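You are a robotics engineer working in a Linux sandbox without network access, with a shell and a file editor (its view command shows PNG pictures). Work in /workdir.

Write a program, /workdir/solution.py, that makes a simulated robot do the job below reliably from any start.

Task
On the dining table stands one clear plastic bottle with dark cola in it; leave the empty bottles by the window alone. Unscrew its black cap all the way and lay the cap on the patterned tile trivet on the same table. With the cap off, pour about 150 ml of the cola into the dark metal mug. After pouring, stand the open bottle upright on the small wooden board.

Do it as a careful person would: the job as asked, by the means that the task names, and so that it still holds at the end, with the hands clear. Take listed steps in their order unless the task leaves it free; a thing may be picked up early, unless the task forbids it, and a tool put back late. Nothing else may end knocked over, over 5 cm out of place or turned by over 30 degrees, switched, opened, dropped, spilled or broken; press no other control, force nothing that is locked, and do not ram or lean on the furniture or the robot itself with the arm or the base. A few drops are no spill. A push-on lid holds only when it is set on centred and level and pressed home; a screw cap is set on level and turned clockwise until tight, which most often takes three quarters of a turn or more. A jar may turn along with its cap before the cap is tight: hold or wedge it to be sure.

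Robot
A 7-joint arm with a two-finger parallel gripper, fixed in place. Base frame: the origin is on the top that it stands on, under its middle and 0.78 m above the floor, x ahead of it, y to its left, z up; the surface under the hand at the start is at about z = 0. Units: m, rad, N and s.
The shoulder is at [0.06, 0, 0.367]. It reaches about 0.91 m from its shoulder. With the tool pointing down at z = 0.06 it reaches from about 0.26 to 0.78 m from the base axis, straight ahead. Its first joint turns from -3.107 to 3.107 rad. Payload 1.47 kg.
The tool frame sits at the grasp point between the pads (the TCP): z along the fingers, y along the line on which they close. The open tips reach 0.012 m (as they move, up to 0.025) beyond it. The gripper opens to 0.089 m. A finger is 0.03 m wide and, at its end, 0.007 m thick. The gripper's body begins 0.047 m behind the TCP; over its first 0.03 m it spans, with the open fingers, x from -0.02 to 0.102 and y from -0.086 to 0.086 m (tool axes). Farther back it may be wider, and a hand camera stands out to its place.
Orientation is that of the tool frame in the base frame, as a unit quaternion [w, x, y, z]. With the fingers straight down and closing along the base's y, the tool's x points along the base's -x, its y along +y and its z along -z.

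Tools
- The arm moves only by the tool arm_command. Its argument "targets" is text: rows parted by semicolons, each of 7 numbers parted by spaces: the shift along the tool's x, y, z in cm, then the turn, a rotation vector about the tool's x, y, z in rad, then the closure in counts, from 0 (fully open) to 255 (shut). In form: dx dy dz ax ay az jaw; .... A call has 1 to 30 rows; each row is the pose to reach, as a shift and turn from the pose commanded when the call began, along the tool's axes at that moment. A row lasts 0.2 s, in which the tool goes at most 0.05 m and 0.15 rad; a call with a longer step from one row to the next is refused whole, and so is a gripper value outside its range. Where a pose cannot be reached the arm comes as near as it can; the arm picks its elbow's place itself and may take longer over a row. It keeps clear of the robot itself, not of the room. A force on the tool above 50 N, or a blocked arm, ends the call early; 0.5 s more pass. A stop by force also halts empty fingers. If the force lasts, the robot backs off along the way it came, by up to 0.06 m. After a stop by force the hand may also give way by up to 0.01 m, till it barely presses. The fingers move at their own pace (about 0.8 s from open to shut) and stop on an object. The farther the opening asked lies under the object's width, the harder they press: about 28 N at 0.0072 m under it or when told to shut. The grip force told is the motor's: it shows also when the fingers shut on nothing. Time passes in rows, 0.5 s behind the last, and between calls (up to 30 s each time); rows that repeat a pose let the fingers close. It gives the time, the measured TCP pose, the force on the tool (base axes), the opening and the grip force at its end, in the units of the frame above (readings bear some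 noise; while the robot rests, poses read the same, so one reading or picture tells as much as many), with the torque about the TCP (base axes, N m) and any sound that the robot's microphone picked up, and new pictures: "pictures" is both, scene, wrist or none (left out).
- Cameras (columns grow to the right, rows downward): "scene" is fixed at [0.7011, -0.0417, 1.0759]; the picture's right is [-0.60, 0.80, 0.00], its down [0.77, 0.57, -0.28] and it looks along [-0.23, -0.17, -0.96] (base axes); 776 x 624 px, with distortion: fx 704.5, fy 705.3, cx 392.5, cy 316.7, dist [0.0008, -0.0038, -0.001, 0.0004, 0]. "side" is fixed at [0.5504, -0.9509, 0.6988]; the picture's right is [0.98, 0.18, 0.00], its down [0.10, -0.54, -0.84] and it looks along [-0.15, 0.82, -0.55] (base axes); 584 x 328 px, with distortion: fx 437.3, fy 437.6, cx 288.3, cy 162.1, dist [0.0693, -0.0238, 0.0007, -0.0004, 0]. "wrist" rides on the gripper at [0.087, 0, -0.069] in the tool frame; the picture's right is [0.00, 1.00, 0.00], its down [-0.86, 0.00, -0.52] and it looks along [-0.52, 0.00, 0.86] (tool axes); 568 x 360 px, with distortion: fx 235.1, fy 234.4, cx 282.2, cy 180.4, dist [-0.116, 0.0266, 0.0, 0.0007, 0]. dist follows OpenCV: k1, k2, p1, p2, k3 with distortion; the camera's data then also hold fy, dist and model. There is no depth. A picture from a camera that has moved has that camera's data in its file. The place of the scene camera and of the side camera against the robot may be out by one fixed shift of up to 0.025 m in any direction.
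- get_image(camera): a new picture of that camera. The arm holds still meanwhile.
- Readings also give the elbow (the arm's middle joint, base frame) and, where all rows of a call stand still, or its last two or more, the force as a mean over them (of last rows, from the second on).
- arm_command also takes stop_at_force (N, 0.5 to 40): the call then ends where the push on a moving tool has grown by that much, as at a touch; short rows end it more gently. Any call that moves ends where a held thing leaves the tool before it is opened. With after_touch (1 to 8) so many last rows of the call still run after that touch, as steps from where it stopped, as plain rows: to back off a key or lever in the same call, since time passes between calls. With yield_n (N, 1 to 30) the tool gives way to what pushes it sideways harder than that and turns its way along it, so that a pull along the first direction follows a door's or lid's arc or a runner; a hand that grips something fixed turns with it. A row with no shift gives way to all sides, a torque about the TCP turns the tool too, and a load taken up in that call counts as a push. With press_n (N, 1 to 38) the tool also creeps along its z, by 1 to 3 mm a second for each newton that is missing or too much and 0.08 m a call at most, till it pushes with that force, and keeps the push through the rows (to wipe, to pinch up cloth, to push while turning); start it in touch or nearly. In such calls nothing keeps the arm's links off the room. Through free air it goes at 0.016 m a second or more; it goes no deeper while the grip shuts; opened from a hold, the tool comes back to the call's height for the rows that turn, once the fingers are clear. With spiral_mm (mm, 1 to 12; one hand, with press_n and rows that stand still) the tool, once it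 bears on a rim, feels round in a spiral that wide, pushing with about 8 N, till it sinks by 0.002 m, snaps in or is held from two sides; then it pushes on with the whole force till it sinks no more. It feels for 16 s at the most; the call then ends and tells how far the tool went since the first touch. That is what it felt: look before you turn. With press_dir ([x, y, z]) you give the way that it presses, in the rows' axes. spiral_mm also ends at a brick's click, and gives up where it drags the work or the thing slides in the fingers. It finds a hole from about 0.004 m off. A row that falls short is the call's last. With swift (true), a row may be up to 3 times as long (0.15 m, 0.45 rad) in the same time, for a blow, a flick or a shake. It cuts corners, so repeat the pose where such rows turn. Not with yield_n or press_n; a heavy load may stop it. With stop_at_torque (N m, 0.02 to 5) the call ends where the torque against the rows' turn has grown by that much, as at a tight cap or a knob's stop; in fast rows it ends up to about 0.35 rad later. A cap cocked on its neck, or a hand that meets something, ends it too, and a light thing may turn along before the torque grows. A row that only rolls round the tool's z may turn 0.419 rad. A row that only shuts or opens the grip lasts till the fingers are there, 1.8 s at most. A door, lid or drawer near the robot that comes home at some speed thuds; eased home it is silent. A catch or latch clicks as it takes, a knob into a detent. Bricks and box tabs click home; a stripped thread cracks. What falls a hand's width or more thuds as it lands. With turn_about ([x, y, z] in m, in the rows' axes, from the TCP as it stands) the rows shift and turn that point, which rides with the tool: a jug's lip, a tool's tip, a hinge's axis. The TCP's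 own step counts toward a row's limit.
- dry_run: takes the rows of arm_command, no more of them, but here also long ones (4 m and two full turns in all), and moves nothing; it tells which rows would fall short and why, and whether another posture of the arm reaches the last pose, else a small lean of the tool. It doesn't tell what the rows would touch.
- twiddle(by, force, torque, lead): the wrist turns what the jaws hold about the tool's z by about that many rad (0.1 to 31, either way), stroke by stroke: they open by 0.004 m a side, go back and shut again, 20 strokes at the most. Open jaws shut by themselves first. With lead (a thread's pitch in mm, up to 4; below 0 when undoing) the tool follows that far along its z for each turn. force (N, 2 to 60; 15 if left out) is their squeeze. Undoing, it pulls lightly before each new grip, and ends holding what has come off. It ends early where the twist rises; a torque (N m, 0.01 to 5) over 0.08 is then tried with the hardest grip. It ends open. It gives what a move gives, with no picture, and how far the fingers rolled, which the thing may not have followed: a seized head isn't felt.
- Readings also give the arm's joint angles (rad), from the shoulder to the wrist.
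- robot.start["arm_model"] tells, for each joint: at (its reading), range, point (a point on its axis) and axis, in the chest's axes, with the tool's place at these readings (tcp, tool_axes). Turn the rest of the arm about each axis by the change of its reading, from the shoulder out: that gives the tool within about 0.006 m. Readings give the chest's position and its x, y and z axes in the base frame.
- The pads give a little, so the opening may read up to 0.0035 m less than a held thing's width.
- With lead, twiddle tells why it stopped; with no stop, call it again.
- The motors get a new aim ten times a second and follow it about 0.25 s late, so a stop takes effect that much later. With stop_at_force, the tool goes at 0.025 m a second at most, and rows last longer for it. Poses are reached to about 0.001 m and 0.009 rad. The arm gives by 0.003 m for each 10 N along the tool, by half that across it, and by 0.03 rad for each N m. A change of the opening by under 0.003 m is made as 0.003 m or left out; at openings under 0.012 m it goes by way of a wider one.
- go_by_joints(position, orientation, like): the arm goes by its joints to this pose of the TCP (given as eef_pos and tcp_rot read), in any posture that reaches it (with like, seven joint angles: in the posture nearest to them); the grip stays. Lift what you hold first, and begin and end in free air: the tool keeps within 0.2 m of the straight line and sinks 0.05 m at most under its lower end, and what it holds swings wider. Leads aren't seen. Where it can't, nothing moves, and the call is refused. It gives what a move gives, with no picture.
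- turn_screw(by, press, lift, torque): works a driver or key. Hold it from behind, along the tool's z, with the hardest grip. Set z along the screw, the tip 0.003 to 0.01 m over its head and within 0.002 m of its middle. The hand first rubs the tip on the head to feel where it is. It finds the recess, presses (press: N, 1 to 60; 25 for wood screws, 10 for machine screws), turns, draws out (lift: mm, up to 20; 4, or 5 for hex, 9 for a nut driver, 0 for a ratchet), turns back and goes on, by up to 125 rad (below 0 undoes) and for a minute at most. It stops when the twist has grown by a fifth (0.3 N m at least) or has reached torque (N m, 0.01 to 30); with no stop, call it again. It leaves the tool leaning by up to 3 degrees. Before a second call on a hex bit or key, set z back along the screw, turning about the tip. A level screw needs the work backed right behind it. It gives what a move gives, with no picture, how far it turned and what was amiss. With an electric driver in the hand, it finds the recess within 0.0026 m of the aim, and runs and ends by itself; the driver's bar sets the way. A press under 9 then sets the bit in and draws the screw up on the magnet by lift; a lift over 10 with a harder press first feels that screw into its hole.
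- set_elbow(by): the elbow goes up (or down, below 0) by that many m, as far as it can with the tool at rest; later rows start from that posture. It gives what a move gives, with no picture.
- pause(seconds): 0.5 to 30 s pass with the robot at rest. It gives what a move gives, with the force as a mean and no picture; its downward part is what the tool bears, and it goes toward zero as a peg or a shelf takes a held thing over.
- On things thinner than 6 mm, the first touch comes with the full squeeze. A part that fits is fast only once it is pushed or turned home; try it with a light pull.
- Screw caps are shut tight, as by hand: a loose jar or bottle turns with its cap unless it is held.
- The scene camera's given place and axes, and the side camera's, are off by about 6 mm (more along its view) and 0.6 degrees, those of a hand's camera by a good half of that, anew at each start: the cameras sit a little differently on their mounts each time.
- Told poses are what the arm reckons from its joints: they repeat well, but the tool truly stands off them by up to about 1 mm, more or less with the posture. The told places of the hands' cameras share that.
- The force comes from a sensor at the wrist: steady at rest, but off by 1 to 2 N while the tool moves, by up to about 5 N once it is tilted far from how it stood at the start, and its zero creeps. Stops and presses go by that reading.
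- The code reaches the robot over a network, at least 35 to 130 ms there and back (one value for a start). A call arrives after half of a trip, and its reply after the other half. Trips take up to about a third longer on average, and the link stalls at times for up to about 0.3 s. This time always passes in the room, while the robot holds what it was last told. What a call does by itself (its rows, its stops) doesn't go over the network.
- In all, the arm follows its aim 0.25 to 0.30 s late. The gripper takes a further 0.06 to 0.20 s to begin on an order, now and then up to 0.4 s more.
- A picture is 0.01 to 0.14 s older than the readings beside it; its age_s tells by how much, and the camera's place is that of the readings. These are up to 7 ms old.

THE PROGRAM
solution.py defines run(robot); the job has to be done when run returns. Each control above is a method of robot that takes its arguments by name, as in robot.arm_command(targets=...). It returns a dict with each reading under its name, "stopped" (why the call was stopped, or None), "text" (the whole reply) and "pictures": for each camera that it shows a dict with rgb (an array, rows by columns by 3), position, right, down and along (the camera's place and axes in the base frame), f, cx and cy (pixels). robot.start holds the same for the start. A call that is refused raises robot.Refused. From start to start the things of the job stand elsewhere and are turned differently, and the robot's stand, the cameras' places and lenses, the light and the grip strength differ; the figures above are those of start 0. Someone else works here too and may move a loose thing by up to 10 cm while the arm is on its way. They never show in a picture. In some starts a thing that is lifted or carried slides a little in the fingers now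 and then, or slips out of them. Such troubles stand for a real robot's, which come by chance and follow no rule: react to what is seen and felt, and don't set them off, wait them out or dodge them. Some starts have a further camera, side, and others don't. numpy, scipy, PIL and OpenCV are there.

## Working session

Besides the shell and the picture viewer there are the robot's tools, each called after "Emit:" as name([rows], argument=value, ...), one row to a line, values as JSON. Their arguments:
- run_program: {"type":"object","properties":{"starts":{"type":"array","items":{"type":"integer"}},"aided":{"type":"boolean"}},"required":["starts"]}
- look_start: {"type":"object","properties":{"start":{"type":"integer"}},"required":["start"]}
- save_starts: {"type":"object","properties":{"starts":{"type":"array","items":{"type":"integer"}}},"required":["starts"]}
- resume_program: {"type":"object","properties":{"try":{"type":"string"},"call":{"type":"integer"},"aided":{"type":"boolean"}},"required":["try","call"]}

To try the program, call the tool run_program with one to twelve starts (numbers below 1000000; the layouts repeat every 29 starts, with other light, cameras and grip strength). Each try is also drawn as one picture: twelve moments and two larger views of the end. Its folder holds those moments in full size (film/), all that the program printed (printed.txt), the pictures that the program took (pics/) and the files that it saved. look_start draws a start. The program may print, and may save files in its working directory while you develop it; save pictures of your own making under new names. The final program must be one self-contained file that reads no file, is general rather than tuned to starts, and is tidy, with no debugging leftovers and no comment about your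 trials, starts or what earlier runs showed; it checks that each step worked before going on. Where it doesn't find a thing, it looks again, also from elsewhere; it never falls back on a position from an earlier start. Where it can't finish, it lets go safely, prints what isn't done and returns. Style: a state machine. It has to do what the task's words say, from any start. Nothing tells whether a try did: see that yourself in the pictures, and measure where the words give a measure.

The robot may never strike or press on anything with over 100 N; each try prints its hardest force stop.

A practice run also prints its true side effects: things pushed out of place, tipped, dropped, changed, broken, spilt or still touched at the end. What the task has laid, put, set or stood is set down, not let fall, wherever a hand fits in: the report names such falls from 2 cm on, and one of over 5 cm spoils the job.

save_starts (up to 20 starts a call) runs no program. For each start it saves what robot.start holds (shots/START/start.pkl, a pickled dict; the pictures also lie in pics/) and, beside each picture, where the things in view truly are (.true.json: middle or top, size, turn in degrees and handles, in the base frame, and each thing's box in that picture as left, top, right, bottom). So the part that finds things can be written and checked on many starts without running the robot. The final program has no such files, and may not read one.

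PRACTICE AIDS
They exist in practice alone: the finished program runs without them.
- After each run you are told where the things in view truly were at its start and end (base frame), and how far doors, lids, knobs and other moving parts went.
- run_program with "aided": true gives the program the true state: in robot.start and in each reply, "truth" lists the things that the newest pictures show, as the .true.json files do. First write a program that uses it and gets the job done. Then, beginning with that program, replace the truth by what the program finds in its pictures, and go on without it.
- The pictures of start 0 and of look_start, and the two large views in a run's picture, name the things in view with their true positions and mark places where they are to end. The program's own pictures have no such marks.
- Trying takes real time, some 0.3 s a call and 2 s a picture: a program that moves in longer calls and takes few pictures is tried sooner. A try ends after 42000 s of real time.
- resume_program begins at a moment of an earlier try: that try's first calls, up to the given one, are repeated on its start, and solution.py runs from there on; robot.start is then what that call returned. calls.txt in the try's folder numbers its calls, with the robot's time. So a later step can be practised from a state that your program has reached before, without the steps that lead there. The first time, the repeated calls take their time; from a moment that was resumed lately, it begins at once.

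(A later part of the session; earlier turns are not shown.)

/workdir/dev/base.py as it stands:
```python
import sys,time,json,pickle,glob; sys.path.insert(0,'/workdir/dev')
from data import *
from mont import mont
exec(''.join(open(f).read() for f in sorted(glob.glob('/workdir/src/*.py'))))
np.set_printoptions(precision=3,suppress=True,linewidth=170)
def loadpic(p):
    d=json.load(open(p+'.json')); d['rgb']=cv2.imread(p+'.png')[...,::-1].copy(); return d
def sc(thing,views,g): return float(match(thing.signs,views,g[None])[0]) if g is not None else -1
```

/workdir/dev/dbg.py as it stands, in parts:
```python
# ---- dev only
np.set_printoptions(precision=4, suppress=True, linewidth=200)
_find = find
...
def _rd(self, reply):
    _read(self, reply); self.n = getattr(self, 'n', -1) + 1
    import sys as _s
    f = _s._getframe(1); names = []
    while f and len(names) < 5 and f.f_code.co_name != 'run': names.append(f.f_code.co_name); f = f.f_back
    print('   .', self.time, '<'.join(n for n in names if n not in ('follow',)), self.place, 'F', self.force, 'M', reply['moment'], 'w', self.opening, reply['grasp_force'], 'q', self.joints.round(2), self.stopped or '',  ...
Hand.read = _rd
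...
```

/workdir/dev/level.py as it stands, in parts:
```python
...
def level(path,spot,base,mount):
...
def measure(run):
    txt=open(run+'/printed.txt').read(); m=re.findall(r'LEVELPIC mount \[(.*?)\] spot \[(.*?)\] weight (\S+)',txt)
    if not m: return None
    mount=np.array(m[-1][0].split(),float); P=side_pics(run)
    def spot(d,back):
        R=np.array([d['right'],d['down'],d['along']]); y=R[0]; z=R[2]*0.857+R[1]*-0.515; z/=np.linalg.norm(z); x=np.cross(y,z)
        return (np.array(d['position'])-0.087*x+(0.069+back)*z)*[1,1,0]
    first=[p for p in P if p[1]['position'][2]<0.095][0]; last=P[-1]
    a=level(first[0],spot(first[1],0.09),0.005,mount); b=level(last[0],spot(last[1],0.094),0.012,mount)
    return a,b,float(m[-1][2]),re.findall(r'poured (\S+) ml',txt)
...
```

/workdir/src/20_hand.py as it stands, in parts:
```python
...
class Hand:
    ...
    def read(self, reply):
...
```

```bash
cd /workdir
python3 - <<'E'
s=open('dev/dbg.py').read()
s=s.replace("np.set_printoptions","_out = print\ndef print(*a):\n    with open('log.txt', 'a') as f: _out(*a, file=f)\n    if str(a[0]).startswith(('Giving', 'Not done', 'Done', '          poured')): _out(str(a[0]).strip(), *a[1:])\nnp.set_printoptions",1)
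s=s.replace("self.stopped or ''","(self.stopped or '')[:70]")
open('dev/dbg.py','w').write(s)
s=open('dev/level.py').read()
s=s.replace("txt=open(run+'/printed.txt').read()","txt=open(run+('/log.txt' if os.path.exists(run+'/log.txt') else '/printed.txt')).read()")
open('dev/level.py','w').write(s)
E
for s in 29 34 37 38 39 40 53; do echo "== $s: $(grep -E '^ *[0-9.]+ s  |poured' runs/013_start$s/printed.txt | awk '{if ($1=="poured") printf "[%s] ", $2; else printf "%s ", $3}')"; done; python3 dev/level.py runs/013_start{29,34,37,38,39,40,53}
```

```text
== 29: survey grip_cap loosen_cap unscrew_cap lay_cap survey grip_bottle pour [163] stand_bottle back_off survey 
== 34: survey grip_cap loosen_cap unscrew_cap lay_cap survey grip_bottle pour [118] pour [104] pour [120] pour [133] stand_bottle back_off survey 
== 37: survey grip_cap loosen_cap unscrew_cap lay_cap survey grip_bottle pour [99] pour [143] stand_bottle back_off survey 
== 38: survey grip_cap loosen_cap unscrew_cap lay_cap survey grip_bottle pour [134] stand_bottle back_off survey 
== 39: survey grip_cap loosen_cap unscrew_cap survey grip_cap loosen_cap unscrew_cap lay_cap survey grip_bottle pour [195] stand_bottle back_off survey 
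== 40: survey grip_cap loosen_cap unscrew_cap lay_cap survey grip_bottle back_off survey grip_bottle pour [-39] pour [116] pour [174] stand_bottle back_off survey 
== 53: survey grip_cap loosen_cap unscrew_cap lay_cap survey grip_bottle pour [133] stand_bottle back_off survey 
runs/013_start29 weight 8.79 level 0.1445 -> 0.1095 (foot 0.0290 0.0270; step 0.68 1.12) drop 35.0 mm = 167 ml weighed ['163']
runs/013_start34 weight 7.27 level 0.1210 -> 0.0955 (foot 0.0330 0.0155; step 1.18 1.10) drop 25.5 mm = 122 ml weighed ['118', '104', '120', '133']
runs/013_start37 weight 8.29 level 0.1325 -> 0.1075 (foot 0.0300 0.0290; step 0.29 1.29) drop 25.0 mm = 119 ml weighed ['99', '143']
runs/013_start38 weight 7.66 level 0.1230 -> 0.0915 (foot 0.0320 0.0295; step 1.05 0.62) drop 31.5 mm = 151 ml weighed ['134']
runs/013_start39 weight 7.41 level 0.1190 -> 0.0840 (foot 0.0290 0.0280; step 0.39 1.51) drop 35.0 mm = 167 ml weighed ['195']
runs/013_start40 weight 8.78 level 0.1455 -> 0.1095 (foot 0.0315 0.0320; step 0.61 0.48) drop 36.0 mm = 172 ml weighed ['-39', '116', '174']
runs/013_start53 weight 8.86 level 0.1510 -> 0.1300 (foot 0.0310 0.0290; step 0.70 0.39) drop 21.0 mm = 100 ml weighed ['133']
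```

View /workdir/view/level.png

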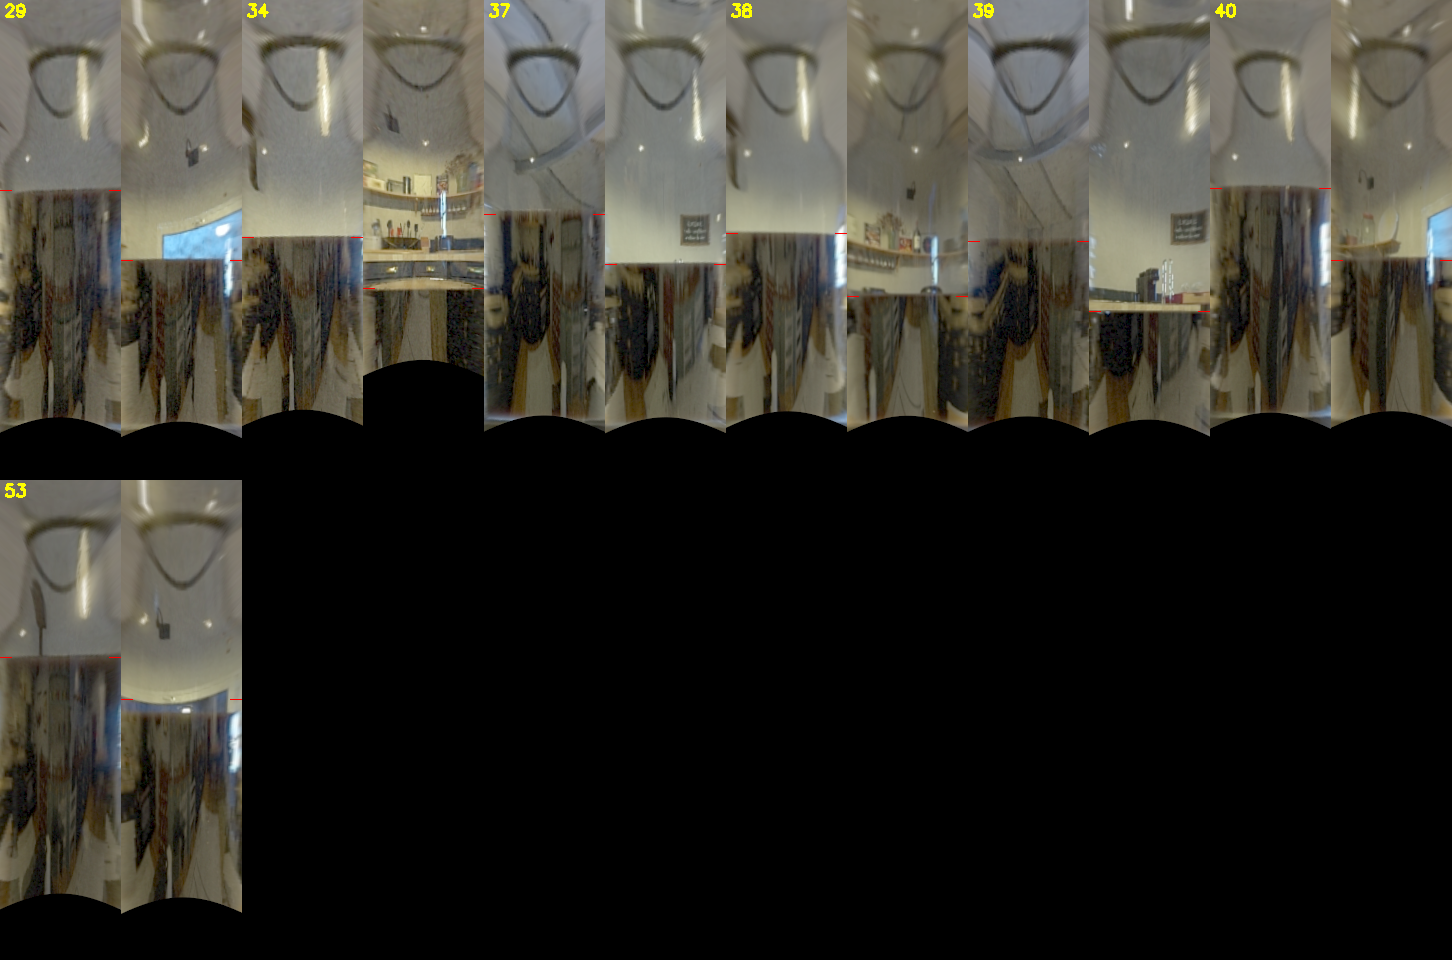

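```bash
cd /workdir; wc -l src/*; cat src/00_head.py src/10_kin.py
```

```text
   48 src/00_head.py
  115 src/10_kin.py
  100 src/20_hand.py
   59 src/30_view.py
  116 src/40_things.py
  102 src/50_plan.py
  334 src/60_job.py
  874 total
"""Unscrews a cola bottle, lays the cap on a trivet, pours 150 ml into a mug, stands the bottle on a board."""
import time
from collections import Counter, namedtuple

import cv2
import numpy as np
from scipy.spatial.transform import Rotation

# The things (m). Heights are above the table; the bottle stands on a thin mat.
BOTTLE_RADIUS, BOTTLE_HEIGHT, MAT_TOP = 0.04, 0.248, 0.005
CAP_RADIUS, CAP_HEIGHT, CAP_TOP = 0.019, 0.024, 0.257
MUG_RADIUS, MUG_TOP, HANDLE_REACH, HANDLE_TOP = 0.04, 0.151, 0.068, 0.13
BOARD_HALF, BOARD_TOP = (0.1, 0.075), 0.012
TRIVET_RADIUS, TRIVET_TOP = 0.1, 0.016
SHIFT_REACH = 0.14          # a thing that was moved is sought this far round its last place

# The arm.
OPEN, AJAR, SHUT = 0, 100, 255
TWIST = 0.4                 # turn of the downward tool from straight out; keeps the last joint off its end
STRETCHED, LEANED_BACK = 0.4, 0.9   # elbow and shoulder angles to stay away from
TOUCH = 5                   # N
SAFE_HEIGHT = 0.42
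ARM_RADII = [0.1, 0.1, 0.09, 0.1, 0.1, 0.09, 0.07, 0.065, 0.065]
FOREARM = 6                 # the first of these spheres that can come near the table
HAND_SPHERES = np.array([   # x, y, z in the tool frame, radius; the last two cover a held bottle
    [0, 0, -0.25, 0.055], [0, 0, -0.2, 0.048], [0, 0, -0.155, 0.048], [0, 0, -0.11, 0.048],
    [0, 0.045, -0.065, 0.042], [0, -0.045, -0.065, 0.042], [0, 0.055, -0.015, 0.028],
    [0, -0.055, -0.015, 0.028], [0.087, 0, -0.075, 0.025], [0.05, 0, -0.09, 0.02],
    [-0.04, 0, -0.09, 0.03], [0, 0, 0, 0.042], [0.093, 0, 0.02, 0.045]])

# Holding the bottle and pouring.
GRASP_DIP, GRASP_HEIGHT, CARRY_HEIGHT = np.radians(12), 0.135, 0.34
STAND_OFF, LAST_LOOK = 0.18, 0.09   # distances from which the hand looks at the bottle
GRASP_SHORT = 0.004         # the TCP stays short of the bottle's axis, to keep the palm off it
LIP_HEIGHT = ([0, 20, 40, 55, 70, 80, 90], [0.453, 0.42, 0.35, 0.28, 0.212, 0.193, 0.183])   # by tilt in degrees
DRY_TILT, FULL_TILT = 55, 105
DOSE = 150e-6 * 1020 * 9.81     # weight of 150 ml of cola, N
AFTER_RUN = 2.6             # s for which the flow goes on after the last weighing

# Pictures.
FAINT_EDGE = 0.012          # slope of the log brightness, per pixel, that counts as half an edge
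YAW_STEP = np.radians(10)


class Stuck(Exception):
    """The job cannot go on."""


# ------------------------------------------------------------------ geometry

UP = np.array([0.0, 0.0, 1.0])


def turn(vector):
    """Rotation matrix of a rotation vector."""
    return Rotation.from_rotvec(vector).as_matrix()


def turn_vector(matrix):
    return Rotation.from_matrix(matrix).as_rotvec()


def heading(angle):
    return np.array([np.cos(angle), np.sin(angle), 0.0])


def at_height(point, z):
    return np.array([point[0], point[1], z])


def apart(points, other):
    """Distance on the table."""
    return np.hypot(points[..., 0] - other[0], points[..., 1] - other[1])


def tool_down(angle):
    """Fingers straight down, the hand camera looking out along `angle`."""
    return turn(UP * angle) @ np.diag([-1.0, 1.0, -1.0])


def tool_sideways(angle):
    """Fingers along `angle` and a little downward, the hand camera underneath."""
    return tool_down(angle) @ turn([0.0, GRASP_DIP - np.pi / 2, 0.0])


def between(start, end, step, step_turn):
    """Evenly spaced poses from behind `start` up to `end`."""
    (p0, r0), (p1, r1) = start, end
    swing = turn_vector(r0.T @ r1)
    n = int(np.ceil(max(np.linalg.norm(p1 - p0) / step, np.linalg.norm(swing) / step_turn, 1)))
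    return [(p0 + (p1 - p0) * k / n, r0 @ turn(swing * k / n)) for k in range(1, n + 1)]


class ArmModel:
    """Kinematics of the arm, for many postures at once."""

    def __init__(self, start):
        model, chest = start["arm_model"], np.array(start["chest position"])
        self.zero = np.array(model["at"])
        self.low, self.high = np.array(model["range"]).T
        self.points = np.array(model["point"]) + chest
        self.axes = np.array(model["axis"])
        self.axes /= np.linalg.norm(self.axes, axis=1, keepdims=True)
        self.tcp = np.array(model["tcp"]) + chest
        self.tool = np.array(model["tool_axes"]).T
        self.shoulder = self.points[0]
        self.skew = [np.cross(np.eye(3), axis) for axis in self.axes]

    def bearing(self, point):
        return np.arctan2(point[1] - self.shoulder[1], point[0] - self.shoulder[0])

    def radius(self, point):
        return np.hypot(point[0] - self.shoulder[0], point[1] - self.shoulder[1])

    def forward(self, q):
        """Tool places, tool axes, joint points and joint axes of the postures q (n x 7)."""
        rot, shift = np.tile(np.eye(3), (len(q), 1, 1)), np.zeros((len(q), 3))
        points, axes = [], []
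        for i, skew in enumerate(self.skew):
            points.append(rot @ self.points[i] + shift)
            axes.append(rot @ self.axes[i])
            angle = (q[:, i] - self.zero[i])[:, None, None]
            rot = rot @ (np.eye(3) + np.sin(angle) * skew + (1 - np.cos(angle)) * (skew @ skew))
            shift = points[-1] - rot @ self.points[i]
        return rot @ self.tcp + shift, rot @ self.tool, np.stack(points, 1), np.stack(axes, 1)

    def solve(self, q, places, turns, rounds):
        """The postures reached from q by least joint motion, and what they miss by."""
        for _ in range(rounds):
            tcp, tool, points, axes = self.forward(q)
            miss = np.hstack([places - tcp, 0.3 * turn_vector(turns @ tool.transpose(0, 2, 1))])
            jac = np.concatenate([np.cross(axes, tcp[:, None] - points), 0.3 * axes], 2)
            gram = jac.transpose(0, 2, 1) @ jac + 1e-4 * np.eye(6)
            step = (jac @ np.linalg.solve(gram, miss[..., None]))[..., 0]
            step /= np.maximum(1, np.abs(step).max(1, keepdims=True) / 0.3)
            q = np.clip(q + step, self.low, self.high)
        return q, np.linalg.norm(miss, axis=1)

    def room(self, q):
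        """How far (rad) each posture is from a joint's end, a stretched elbow or leaning far back."""
        return np.column_stack([q - self.low, self.high - q, q[:, 3] - STRETCHED, q[:, 1] + LEANED_BACK]).min(1)

    def downward(self, place, twist):
        """The posture with the tool at `place`, pointing down, turned by `twist` from straight out."""
        bearing = self.bearing(place)
        seed = [bearing, 0.4, 0.0, 1.5, 0.0, 1.2, np.pi - twist]
        return self.solve(np.array([seed]), place[None], tool_down(bearing + twist)[None], 30)[0][0]

    def sideways(self, place, axes, side):
        """The posture for a level tool that points to the left (side 1) or right (-1) of straight out."""
        seed = [self.bearing(place) - 0.1 * side, 0.1, 0.0, 2.0, 2.0 * side, 1.1, 0.7 * side]
        return self.solve(np.array([seed]), place[None], axes[None], 30)[0][0]

    def spheres(self, q):
        """Spheres that cover the arm and the hand: their middles (n x k x 3) and radii."""
        tcp, tool, points, axes = self.forward(q)
        shoulder, elbow, wrist = points[:, 0], points[:, 3] - 0.06 * axes[:, 3], points[:, 4]
        links = [shoulder + share * (elbow - shoulder) for share in (0.0, 0.33, 0.66, 1.0)]
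        links += [elbow + share * (wrist - elbow) for share in (0.2, 0.4, 0.6, 0.8, 1.0)]
        hand = tcp[:, None] + HAND_SPHERES[:, :3] @ tool.transpose(0, 2, 1)
        return np.hstack([np.stack(links, 1), hand]), np.concatenate([ARM_RADII, HAND_SPHERES[:, 3]])
```

```bash
cd /workdir; cat src/20_hand.py src/30_view.py
```

```text
# ------------------------------------------------------------------ the robot


class Hand:
    """The robot's controls, in absolute poses, with its latest readings."""

    def __init__(self, robot):
        self.robot = robot
        self.model = ArmModel(robot.start)
        self.jaw = OPEN
        self.read(robot.start)

    def read(self, reply):
        w, x, y, z = reply["tcp_rot"]
        self.place = np.array(reply["eef_pos"])
        self.axes = Rotation.from_quat([x, y, z, w]).as_matrix()
        self.joints = np.array(reply["joint angles"])
        self.force = np.array(reply.get("mean force", reply["ft_force"]))
        self.opening = reply["grip_width"]
        self.time = reply["time"]
        self.stopped = reply["stopped"]

    def follow(self, poses, **options):
        """Goes through the poses, one row each. Tells whether it got to the end."""
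        for first in range(0, len(poses), 30):
            rows = []
            for place, axes in poses[first:first + 30]:
                shift = 100 * self.axes.T @ (place - self.place)
                numbers = np.concatenate([shift, turn_vector(self.axes.T @ axes)])
                rows.append(" ".join(f"{n:.4f}" for n in numbers) + f" {self.jaw}")
            self.read(self.robot.arm_command(targets="; ".join(rows), pictures="none", **options))
            if self.stopped:
                return False
        return True

    def move(self, place=None, axes=None, step=0.03, rest=0, **options):
        """A straight move, `step` m a row at most, then `rest` rows still."""
        goal = (self.place if place is None else place, self.axes if axes is None else axes)
        return self.follow(between((self.place, self.axes), goal, step, 4 * step) + [goal] * rest, **options)

    def rise(self, height, step=0.03):
        return self.place[2] > height or self.move(at_height(self.place, height), step=step)

    def roll(self, angle, **options):
        """Turns the tool about its fingers; below 0 is the way that undoes a cap."""
        angles = np.linspace(0, angle, int(np.ceil(abs(angle) / 0.4)) + 1)[1:]
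        return self.follow([(self.place, self.axes @ turn(UP * each)) for each in angles], **options)

    def grip(self, jaw):
        self.jaw = jaw
        self.move()

    def holds(self, width):
        return self.jaw == SHUT and abs(self.opening - width) < 0.006

    def swing(self, place, axes, like):
        """Goes to a pose by the joints, in the posture nearest to `like`."""
        x, y, z, w = Rotation.from_matrix(axes).as_quat().tolist()
        self.read(self.robot.go_by_joints(position=place.tolist(), orientation=[w, x, y, z], like=like.tolist()))
        if self.stopped:
            raise Stuck(f"the arm was stopped on its way ({self.stopped})")

    def hover(self, place, twist=TWIST):
        self.swing(place, tool_down(self.model.bearing(place) + twist), self.model.downward(place, twist))

    def weigh(self, seconds=1.0):
        """The downward force on the tool at rest."""
        self.read(self.robot.pause(seconds=seconds))
        return -self.force[2]

    def touch_down(self, lowest):
        """Sinks gently till it has met something twice at one height. False if it got to `lowest`."""
        target, before = at_height(self.place, lowest), np.inf
        while not self.move(target, step=0.002, stop_at_force=TOUCH):
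            if before - self.place[2] < 0.002:
                return True
            before = self.place[2]
        return False


class Eyes:
    """The two cameras that are used. `mount` corrects the hand camera's place, in the tool's axes."""

    def __init__(self, hand):
        self.hand = hand
        self.mount = np.zeros(3)

    def picture(self, camera):
        return self.hand.robot.get_image(camera=camera)["pictures"][camera]

    def wrist(self):
        return View(self.picture("wrist"), self.hand.axes @ self.mount)

    def scene(self):
        view = View(self.picture("scene"))
        middles, radii = self.hand.model.spheres(self.hand.joints[None])
        view.hide(middles[0], radii)
        return view


# ------------------------------------------------------------------ pictures


class View:
    """One picture with its camera, whose told place is corrected by `shift`."""

    def __init__(self, picture, shift=0.0):
        self.origin = np.array(picture["position"], float) + shift
        self.axes = np.array([picture["right"], picture["down"], picture["along"]], float)
        self.focal = np.array([picture["f"], picture.get("fy", picture["f"])], np.float32)
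        self.centre = np.array([picture["cx"], picture["cy"]], np.float32)
        self.lens = np.array(picture.get("dist", np.zeros(5)), float)
        rgb = np.log(cv2.GaussianBlur(np.asarray(picture["rgb"], np.float32), (0, 0), 0.9) + 10)
        self.light = rgb.mean(2)
        self.warmth = rgb[..., 0] - rgb[..., 1]
        self.free = np.ones_like(self.light)
        down, right = np.gradient(rgb, axis=(0, 1))
        strength = (right ** 2 + down ** 2).mean(2) + FAINT_EDGE ** 2
        slant = np.dstack([(down ** 2 - right ** 2).mean(2), -2 * (right * down).mean(2)])
        self.edges = cv2.GaussianBlur(slant / strength[..., None], (0, 0), 0.8)

    def project(self, points):
        """Pixels of points (... x 3); points outside the lens's field get a pixel far outside."""
        local = ((points - self.origin) @ self.axes.T).astype(np.float32)
        depth = np.maximum(local[..., 2], 1e-3)
        x, y = local[..., 0] / depth, local[..., 1] / depth
        r2 = np.minimum(x * x + y * y, 4.0)
        k1, k2, p1, p2, k3 = self.lens.tolist()
        radial = 1 + r2 * (k1 + r2 * (k2 + r2 * k3))
        bent = np.stack([x * radial + 2 * p1 * x * y + p2 * (r2 + 2 * x * x),
                         y * radial + p1 * (r2 + 2 * y * y) + 2 * p2 * x * y], -1)
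        return np.where(r2[..., None] < 4.0, bent * self.focal + self.centre, np.float32(-1e4))

    def sample(self, layer, points):
        """A layer's values at points (n x m x 3), and how free the sight of each is."""
        pixels = self.project(points)
        return (cv2.remap(layer, pixels, None, cv2.INTER_LINEAR),
                cv2.remap(self.free, pixels, None, cv2.INTER_LINEAR))

    def trace(self, lines):
        """How well edges run along each piece of the lines (n x m x 3), and its free sight."""
        pixels = self.project(lines)
        middle = (pixels[:, 1:] + pixels[:, :-1]) / 2
        x, y = np.moveaxis(np.diff(pixels, axis=1), -1, 0)
        edge = cv2.remap(self.edges, middle, None, cv2.INTER_LINEAR)
        along = (edge[..., 0] * (x * x - y * y) + edge[..., 1] * 2 * x * y) / (x * x + y * y + 1e-6)
        return along, cv2.remap(self.free, middle, None, cv2.INTER_LINEAR)

    def contrast(self, layer, high, low, clear):
        """Whether the layer is higher at the points `high` than at `low`, and their free sight."""
        (first, free_first), (second, free_second) = self.sample(layer, high), self.sample(layer, low)
        return np.tanh((first - second) / clear), free_first * free_second

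    def hide(self, middles, radii):
        """Marks what lies behind the spheres as out of sight."""
        depths = (middles - self.origin) @ self.axes[2]
        for pixel, radius, depth in zip(self.project(middles), radii, depths):
            if depth > radius:
                cv2.circle(self.free, (int(pixel[0]), int(pixel[1])), int(self.focal[0] * radius / depth), 0, -1)
```

```bash
cd /workdir; cat src/40_things.py src/50_plan.py
```

```text
# ------------------------------------------------------------------ the things
# Each model gives, for many guesses (x, y, yaw) at once, the signs that a picture should show.


def around(guesses, radius, angles, z):
    """Points (n x m x 3) at `radius` and `angles` round each guess."""
    x = guesses[:, :1] + radius * np.cos(angles)
    y = guesses[:, 1:2] + radius * np.sin(angles)
    return np.stack(np.broadcast_arrays(x, y, z), -1)


def round_outline(view, guesses, rings, walls):
    """Edges of a round thing: arcs (radius, z, from, to; 0 faces the camera) and cone walls."""
    dx, dy = view.origin[0] - guesses[:, :1], view.origin[1] - guesses[:, 1:2]
    facing, distance = np.arctan2(dy, dx), np.hypot(dx, dy) + 1e-6
    signs = []
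    for radius, z, first, last in rings:
        angles = np.radians(np.arange(first, last + 1, 15))
        signs.append(view.trace(around(guesses, radius, facing + angles, z)))
    for (r0, z0), (r1, z1), pieces in walls:
        apex = r0 + (r1 - r0) / (z1 - z0) * (view.origin[2] - z0)
        aside = np.arccos(np.clip(apex / distance, -1, 1))
        radii, heights = np.linspace(r0, r1, pieces + 1), np.linspace(z0, z1, pieces + 1)
        signs += [view.trace(around(guesses, radii, facing + side * aside, heights)) for side in (-1, 1)]
    return signs


def dark_disc(view, guesses, inner, outer, z, clear):
    angles = np.radians(np.arange(0, 360, 15))
    return [view.contrast(view.light, around(guesses, outer, angles, z), around(guesses, inner, angles, z), clear)]


def bottle_signs(view, guesses):
    foot, shoulder, collar = (BOTTLE_RADIUS, MAT_TOP), (BOTTLE_RADIUS, 0.177), (CAP_RADIUS, CAP_TOP - CAP_HEIGHT)
    return round_outline(view, guesses, [(*foot, -75, 75), (*shoulder, 60, 300), (*collar, -90, 90)],
                         [(foot, shoulder, 12), (shoulder, collar, 4)])


def capped_signs(view, guesses):
    skirt, top = (CAP_RADIUS, CAP_TOP - CAP_HEIGHT), (CAP_RADIUS, CAP_TOP)
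    return bottle_signs(view, guesses) + round_outline(view, guesses, [(*top, 0, 360)], [(skirt, top, 3)])


def cap_signs(view, guesses):
    return dark_disc(view, guesses, 0.012, 0.03, 0.026, 1.0)


def mug_signs(view, guesses):
    foot, rim = (MUG_RADIUS, 0.0), (MUG_RADIUS, MUG_TOP)
    return (dark_disc(view, guesses, 0.028, 0.047, MUG_TOP, 0.5)
            + round_outline(view, guesses, [(*rim, 0, 360), (*foot, -75, 75)], [(foot, rim, 8)]))


def trivet_signs(view, guesses):
    angles = guesses[:, 2:] + np.radians(np.arange(0, 360, 60))

    def ring(radius, turned):
        return around(guesses, radius, angles + np.radians(turned), TRIVET_TOP)

    pairs = [(ring(0.075, 0), ring(0.059, 0)), (ring(0.043, 0), ring(0.059, 0)),
             (ring(0.061, 16), ring(0.059, 0)), (ring(0.061, -16), ring(0.059, 0)),
             (ring(0.043, 0), ring(0.027, 30)), (ring(0.097, 0), ring(0.084, 0))]
    return [view.contrast(view.light, high, low, 0.3) for high, low in pairs]


def board_signs(view, guesses):
    steps = np.linspace(-0.85, 0.85, 7)
    rim = np.concatenate([1 + 1j * steps, -1 + 1j * steps, steps + 1j, steps - 1j])

    def frame(margin):
        spots = rim.real * (BOARD_HALF[0] + margin) + 1j * rim.imag * (BOARD_HALF[1] + margin)
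        return around(guesses, np.abs(spots), guesses[:, 2:] + np.angle(spots), BOARD_TOP)

    return [view.contrast(view.warmth, frame(-0.008), frame(0.008), 0.12)]


def match(signs, views, guesses):
    """The share of a thing's signs that the views bear out, for each guess."""
    total, seen = np.zeros(len(guesses)), np.zeros(len(guesses))
    for first in range(0, len(guesses), 4000):
        part = slice(first, first + 4000)
        for view in views:
            found, free = (np.hstack(each) for each in zip(*signs(view, guesses[part])))
            total[part] += (found * free).mean(1)
            seen[part] += free.mean(1)
    return total / np.maximum(seen, 0.7 * len(views))


def grid(xs, ys, yaws):
    return np.stack(np.meshgrid(xs, ys, yaws), -1).reshape(-1, 3)


def find(thing, views, near, reach, taken=None):
    """The thing's (x, y, yaw) within `reach` of `near` and off the place `taken`, or None."""
    span = np.arange(-reach, reach, thing.step)
    yaws = np.arange(0, thing.period, YAW_STEP) if thing.period else [0.0]
    guesses = grid(near[0] + span, near[1] + span, yaws)
    guesses = guesses[apart(guesses, near) <= reach]
    if taken is not None:
        guesses = guesses[apart(guesses, taken) > 2 * BOTTLE_RADIUS]
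    for share in (0.5, 0.2, 0.05, 0.0):
        scores = match(thing.signs, views, guesses)
        best, nudges = guesses[scores.argmax()], share * np.arange(-3, 4)
        guesses = best + grid(thing.step * nudges, thing.step * nudges, YAW_STEP * nudges if thing.period else [0.0])
    return best if scores.max() >= thing.sure else None


Thing = namedtuple("Thing", "name signs sure step period")
CAPPED_BOTTLE = Thing("bottle", capped_signs, 0.33, 0.004, 0)
OPEN_BOTTLE = Thing("bottle", bottle_signs, 0.33, 0.004, 0)
CAP = Thing("cap", cap_signs, 0.6, 0.004, 0)
MUG = Thing("mug", mug_signs, 0.4, 0.005, 0)
TRIVET = Thing("trivet", trivet_signs, 0.65, 0.007, np.pi / 3)
BOARD = Thing("board", board_signs, 0.5, 0.012, np.pi)


# ------------------------------------------------------------------ ways for the hand

Way = namedtuple("Way", "cost poses choice", defaults=[None])
APPROACHES = np.radians([-95, -80, -65, -50, -38, -27, -17, -8, 8, 17, 27, 38, 50, 65, 80, 95])


def holding(bottle, approach, floor):
    """The tool's pose when it holds the bottle that stands at `bottle` on the height `floor`."""
    return at_height(bottle, floor + GRASP_HEIGHT) - GRASP_SHORT * heading(approach), tool_sideways(approach)


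def grasp_ways(model, bottle):
    """From high behind the bottle to holding it from the side and up again."""
    ways = []
    for aside in APPROACHES:
        hold, axes = holding(bottle, model.bearing(bottle) + aside, MAT_TOP)
        behind = hold - STAND_OFF * axes[:, 2]
        places = [at_height(behind, SAFE_HEIGHT), behind, hold, at_height(hold, CARRY_HEIGHT)]
        ways.append(Way(0.2 * abs(abs(aside) - 0.7), [(place, axes) for place in places], aside))
    return ways


def pour_pose(mug, approach, side, tilt):
    """The tool's pose that holds the bottle's lip over the mug, tilted by `tilt` degrees."""
    toward = heading(approach + side * np.pi / 2)
    lean = turn(np.cross(UP, toward) * np.radians(tilt))
    lip = at_height(mug, np.interp(tilt, *LIP_HEIGHT)) - 0.01 * toward
    place, axes = holding(-0.012 * toward, approach, -BOTTLE_HEIGHT)
    return lip + lean @ place, lean @ axes


def pour_ways(model, mug):
    """To above the mug, tilting all the way and back."""
    ways = []
    for aside in APPROACHES:
        for side in (-1, 1):
            choice = (mug, model.bearing(mug) + aside, side)
            poses = [pour_pose(*choice, tilt) for tilt in (0, 25, 55, 78, FULL_TILT, 55, 25, 0)]
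            ways.append(Way(0.2 * abs(abs(aside) - 0.7), poses, choice))
    return ways


def stand_ways(model, board, floor=BOARD_TOP):
    """To above the board's middle or close by, down onto the height `floor`, and away backward."""
    ways = []
    for along, across in [(0, 0), (0.025, 0), (-0.025, 0), (0, 0.015), (0, -0.015)]:
        spot = at_height(board, 0) + turn(UP * board[2]) @ [along, across, 0]
        for aside in APPROACHES:
            stand, axes = holding(spot, model.bearing(spot) + aside, floor)
            behind = stand - LAST_LOOK * axes[:, 2]
            places = [at_height(stand, CARRY_HEIGHT), stand, behind, at_height(behind, SAFE_HEIGHT)]
            cost = 0.1 * abs(abs(aside) - 0.7) + 0.25 * bool(along or across)
            ways.append(Way(cost, [(place, axes) for place in places], spot))
    return ways


def reach_down_ways(model, spot, height, leeway):
    """Fingers down from high over `spot`, or up to `leeway` beside it, to `height`."""
    ways = []
    for offset in [np.zeros(3)] + [leeway * heading(angle) for angle in np.arange(6) * np.pi / 3]:
        low = at_height(spot, height) + offset
        for twist in TWIST + np.arange(8) * np.pi / 4:
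            axes = tool_down(model.bearing(low) + twist)
            cost = 0.05 * twist + 0.3 * offset.any()
            ways.append(Way(cost, [(at_height(low, 0.3), axes), (low, axes)], twist))
    return ways


def rate_ways(model, q, ways, obstacles):
    """Follows each way from its posture in q. Gives the end postures and a merit for each way.

    The merit grows with the joints' room and with the distance from the obstacles, which are upright
    cylinders (place, radius, height). A way that cannot be followed gets minus infinity.
    """
    room, gap = np.full(len(q), 0.5), np.full(len(q), 0.04)
    for poses in zip(*(way.poses for way in ways)):
        places, turns = (np.array(each) for each in zip(*poses))
        tcp, tool = model.forward(q)[:2]
        swing = turn_vector(tool.transpose(0, 2, 1) @ turns)
        for share in (0.25, 0.5, 0.75, 1.0):
            q, miss = model.solve(q, tcp + share * (places - tcp), tool @ turn(share * swing), 4)
            room = np.minimum(room, np.where(miss < 0.003, model.room(q), 0))
            middles, radii = model.spheres(q)
            middles, radii = middles[:, FOREARM:], radii[FOREARM:]
            for place, radius, height in obstacles:
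                beside, above = apart(middles, place) - radius, middles[..., 2] - height
                gap = np.minimum(gap, (np.hypot(np.maximum(beside, 0), np.maximum(above, 0)) - radii).min(1))
    merit = np.sqrt(room.clip(0) / 0.5) + 2 * np.sqrt(gap.clip(0) / 0.04) - [way.cost for way in ways]
    return q, np.where((room > 0.05) & (gap > 0), merit, -np.inf)


def best_way(model, postures, ways, later, obstacles):
    """The index of the best way, with the legs that come `later` in mind, or None."""
    q, merit = rate_ways(model, postures, ways, obstacles)
    first = np.arange(len(ways))
    for leg in later:
        kept = np.argsort(-merit)[:16].repeat(len(leg))
        q, gain = rate_ways(model, q[kept], leg * (len(kept) // len(leg)), obstacles)
        first, merit = first[kept], merit[kept] + np.maximum(gain, -5)
    return first[merit.argmax()] if np.isfinite(merit.max()) else None
```

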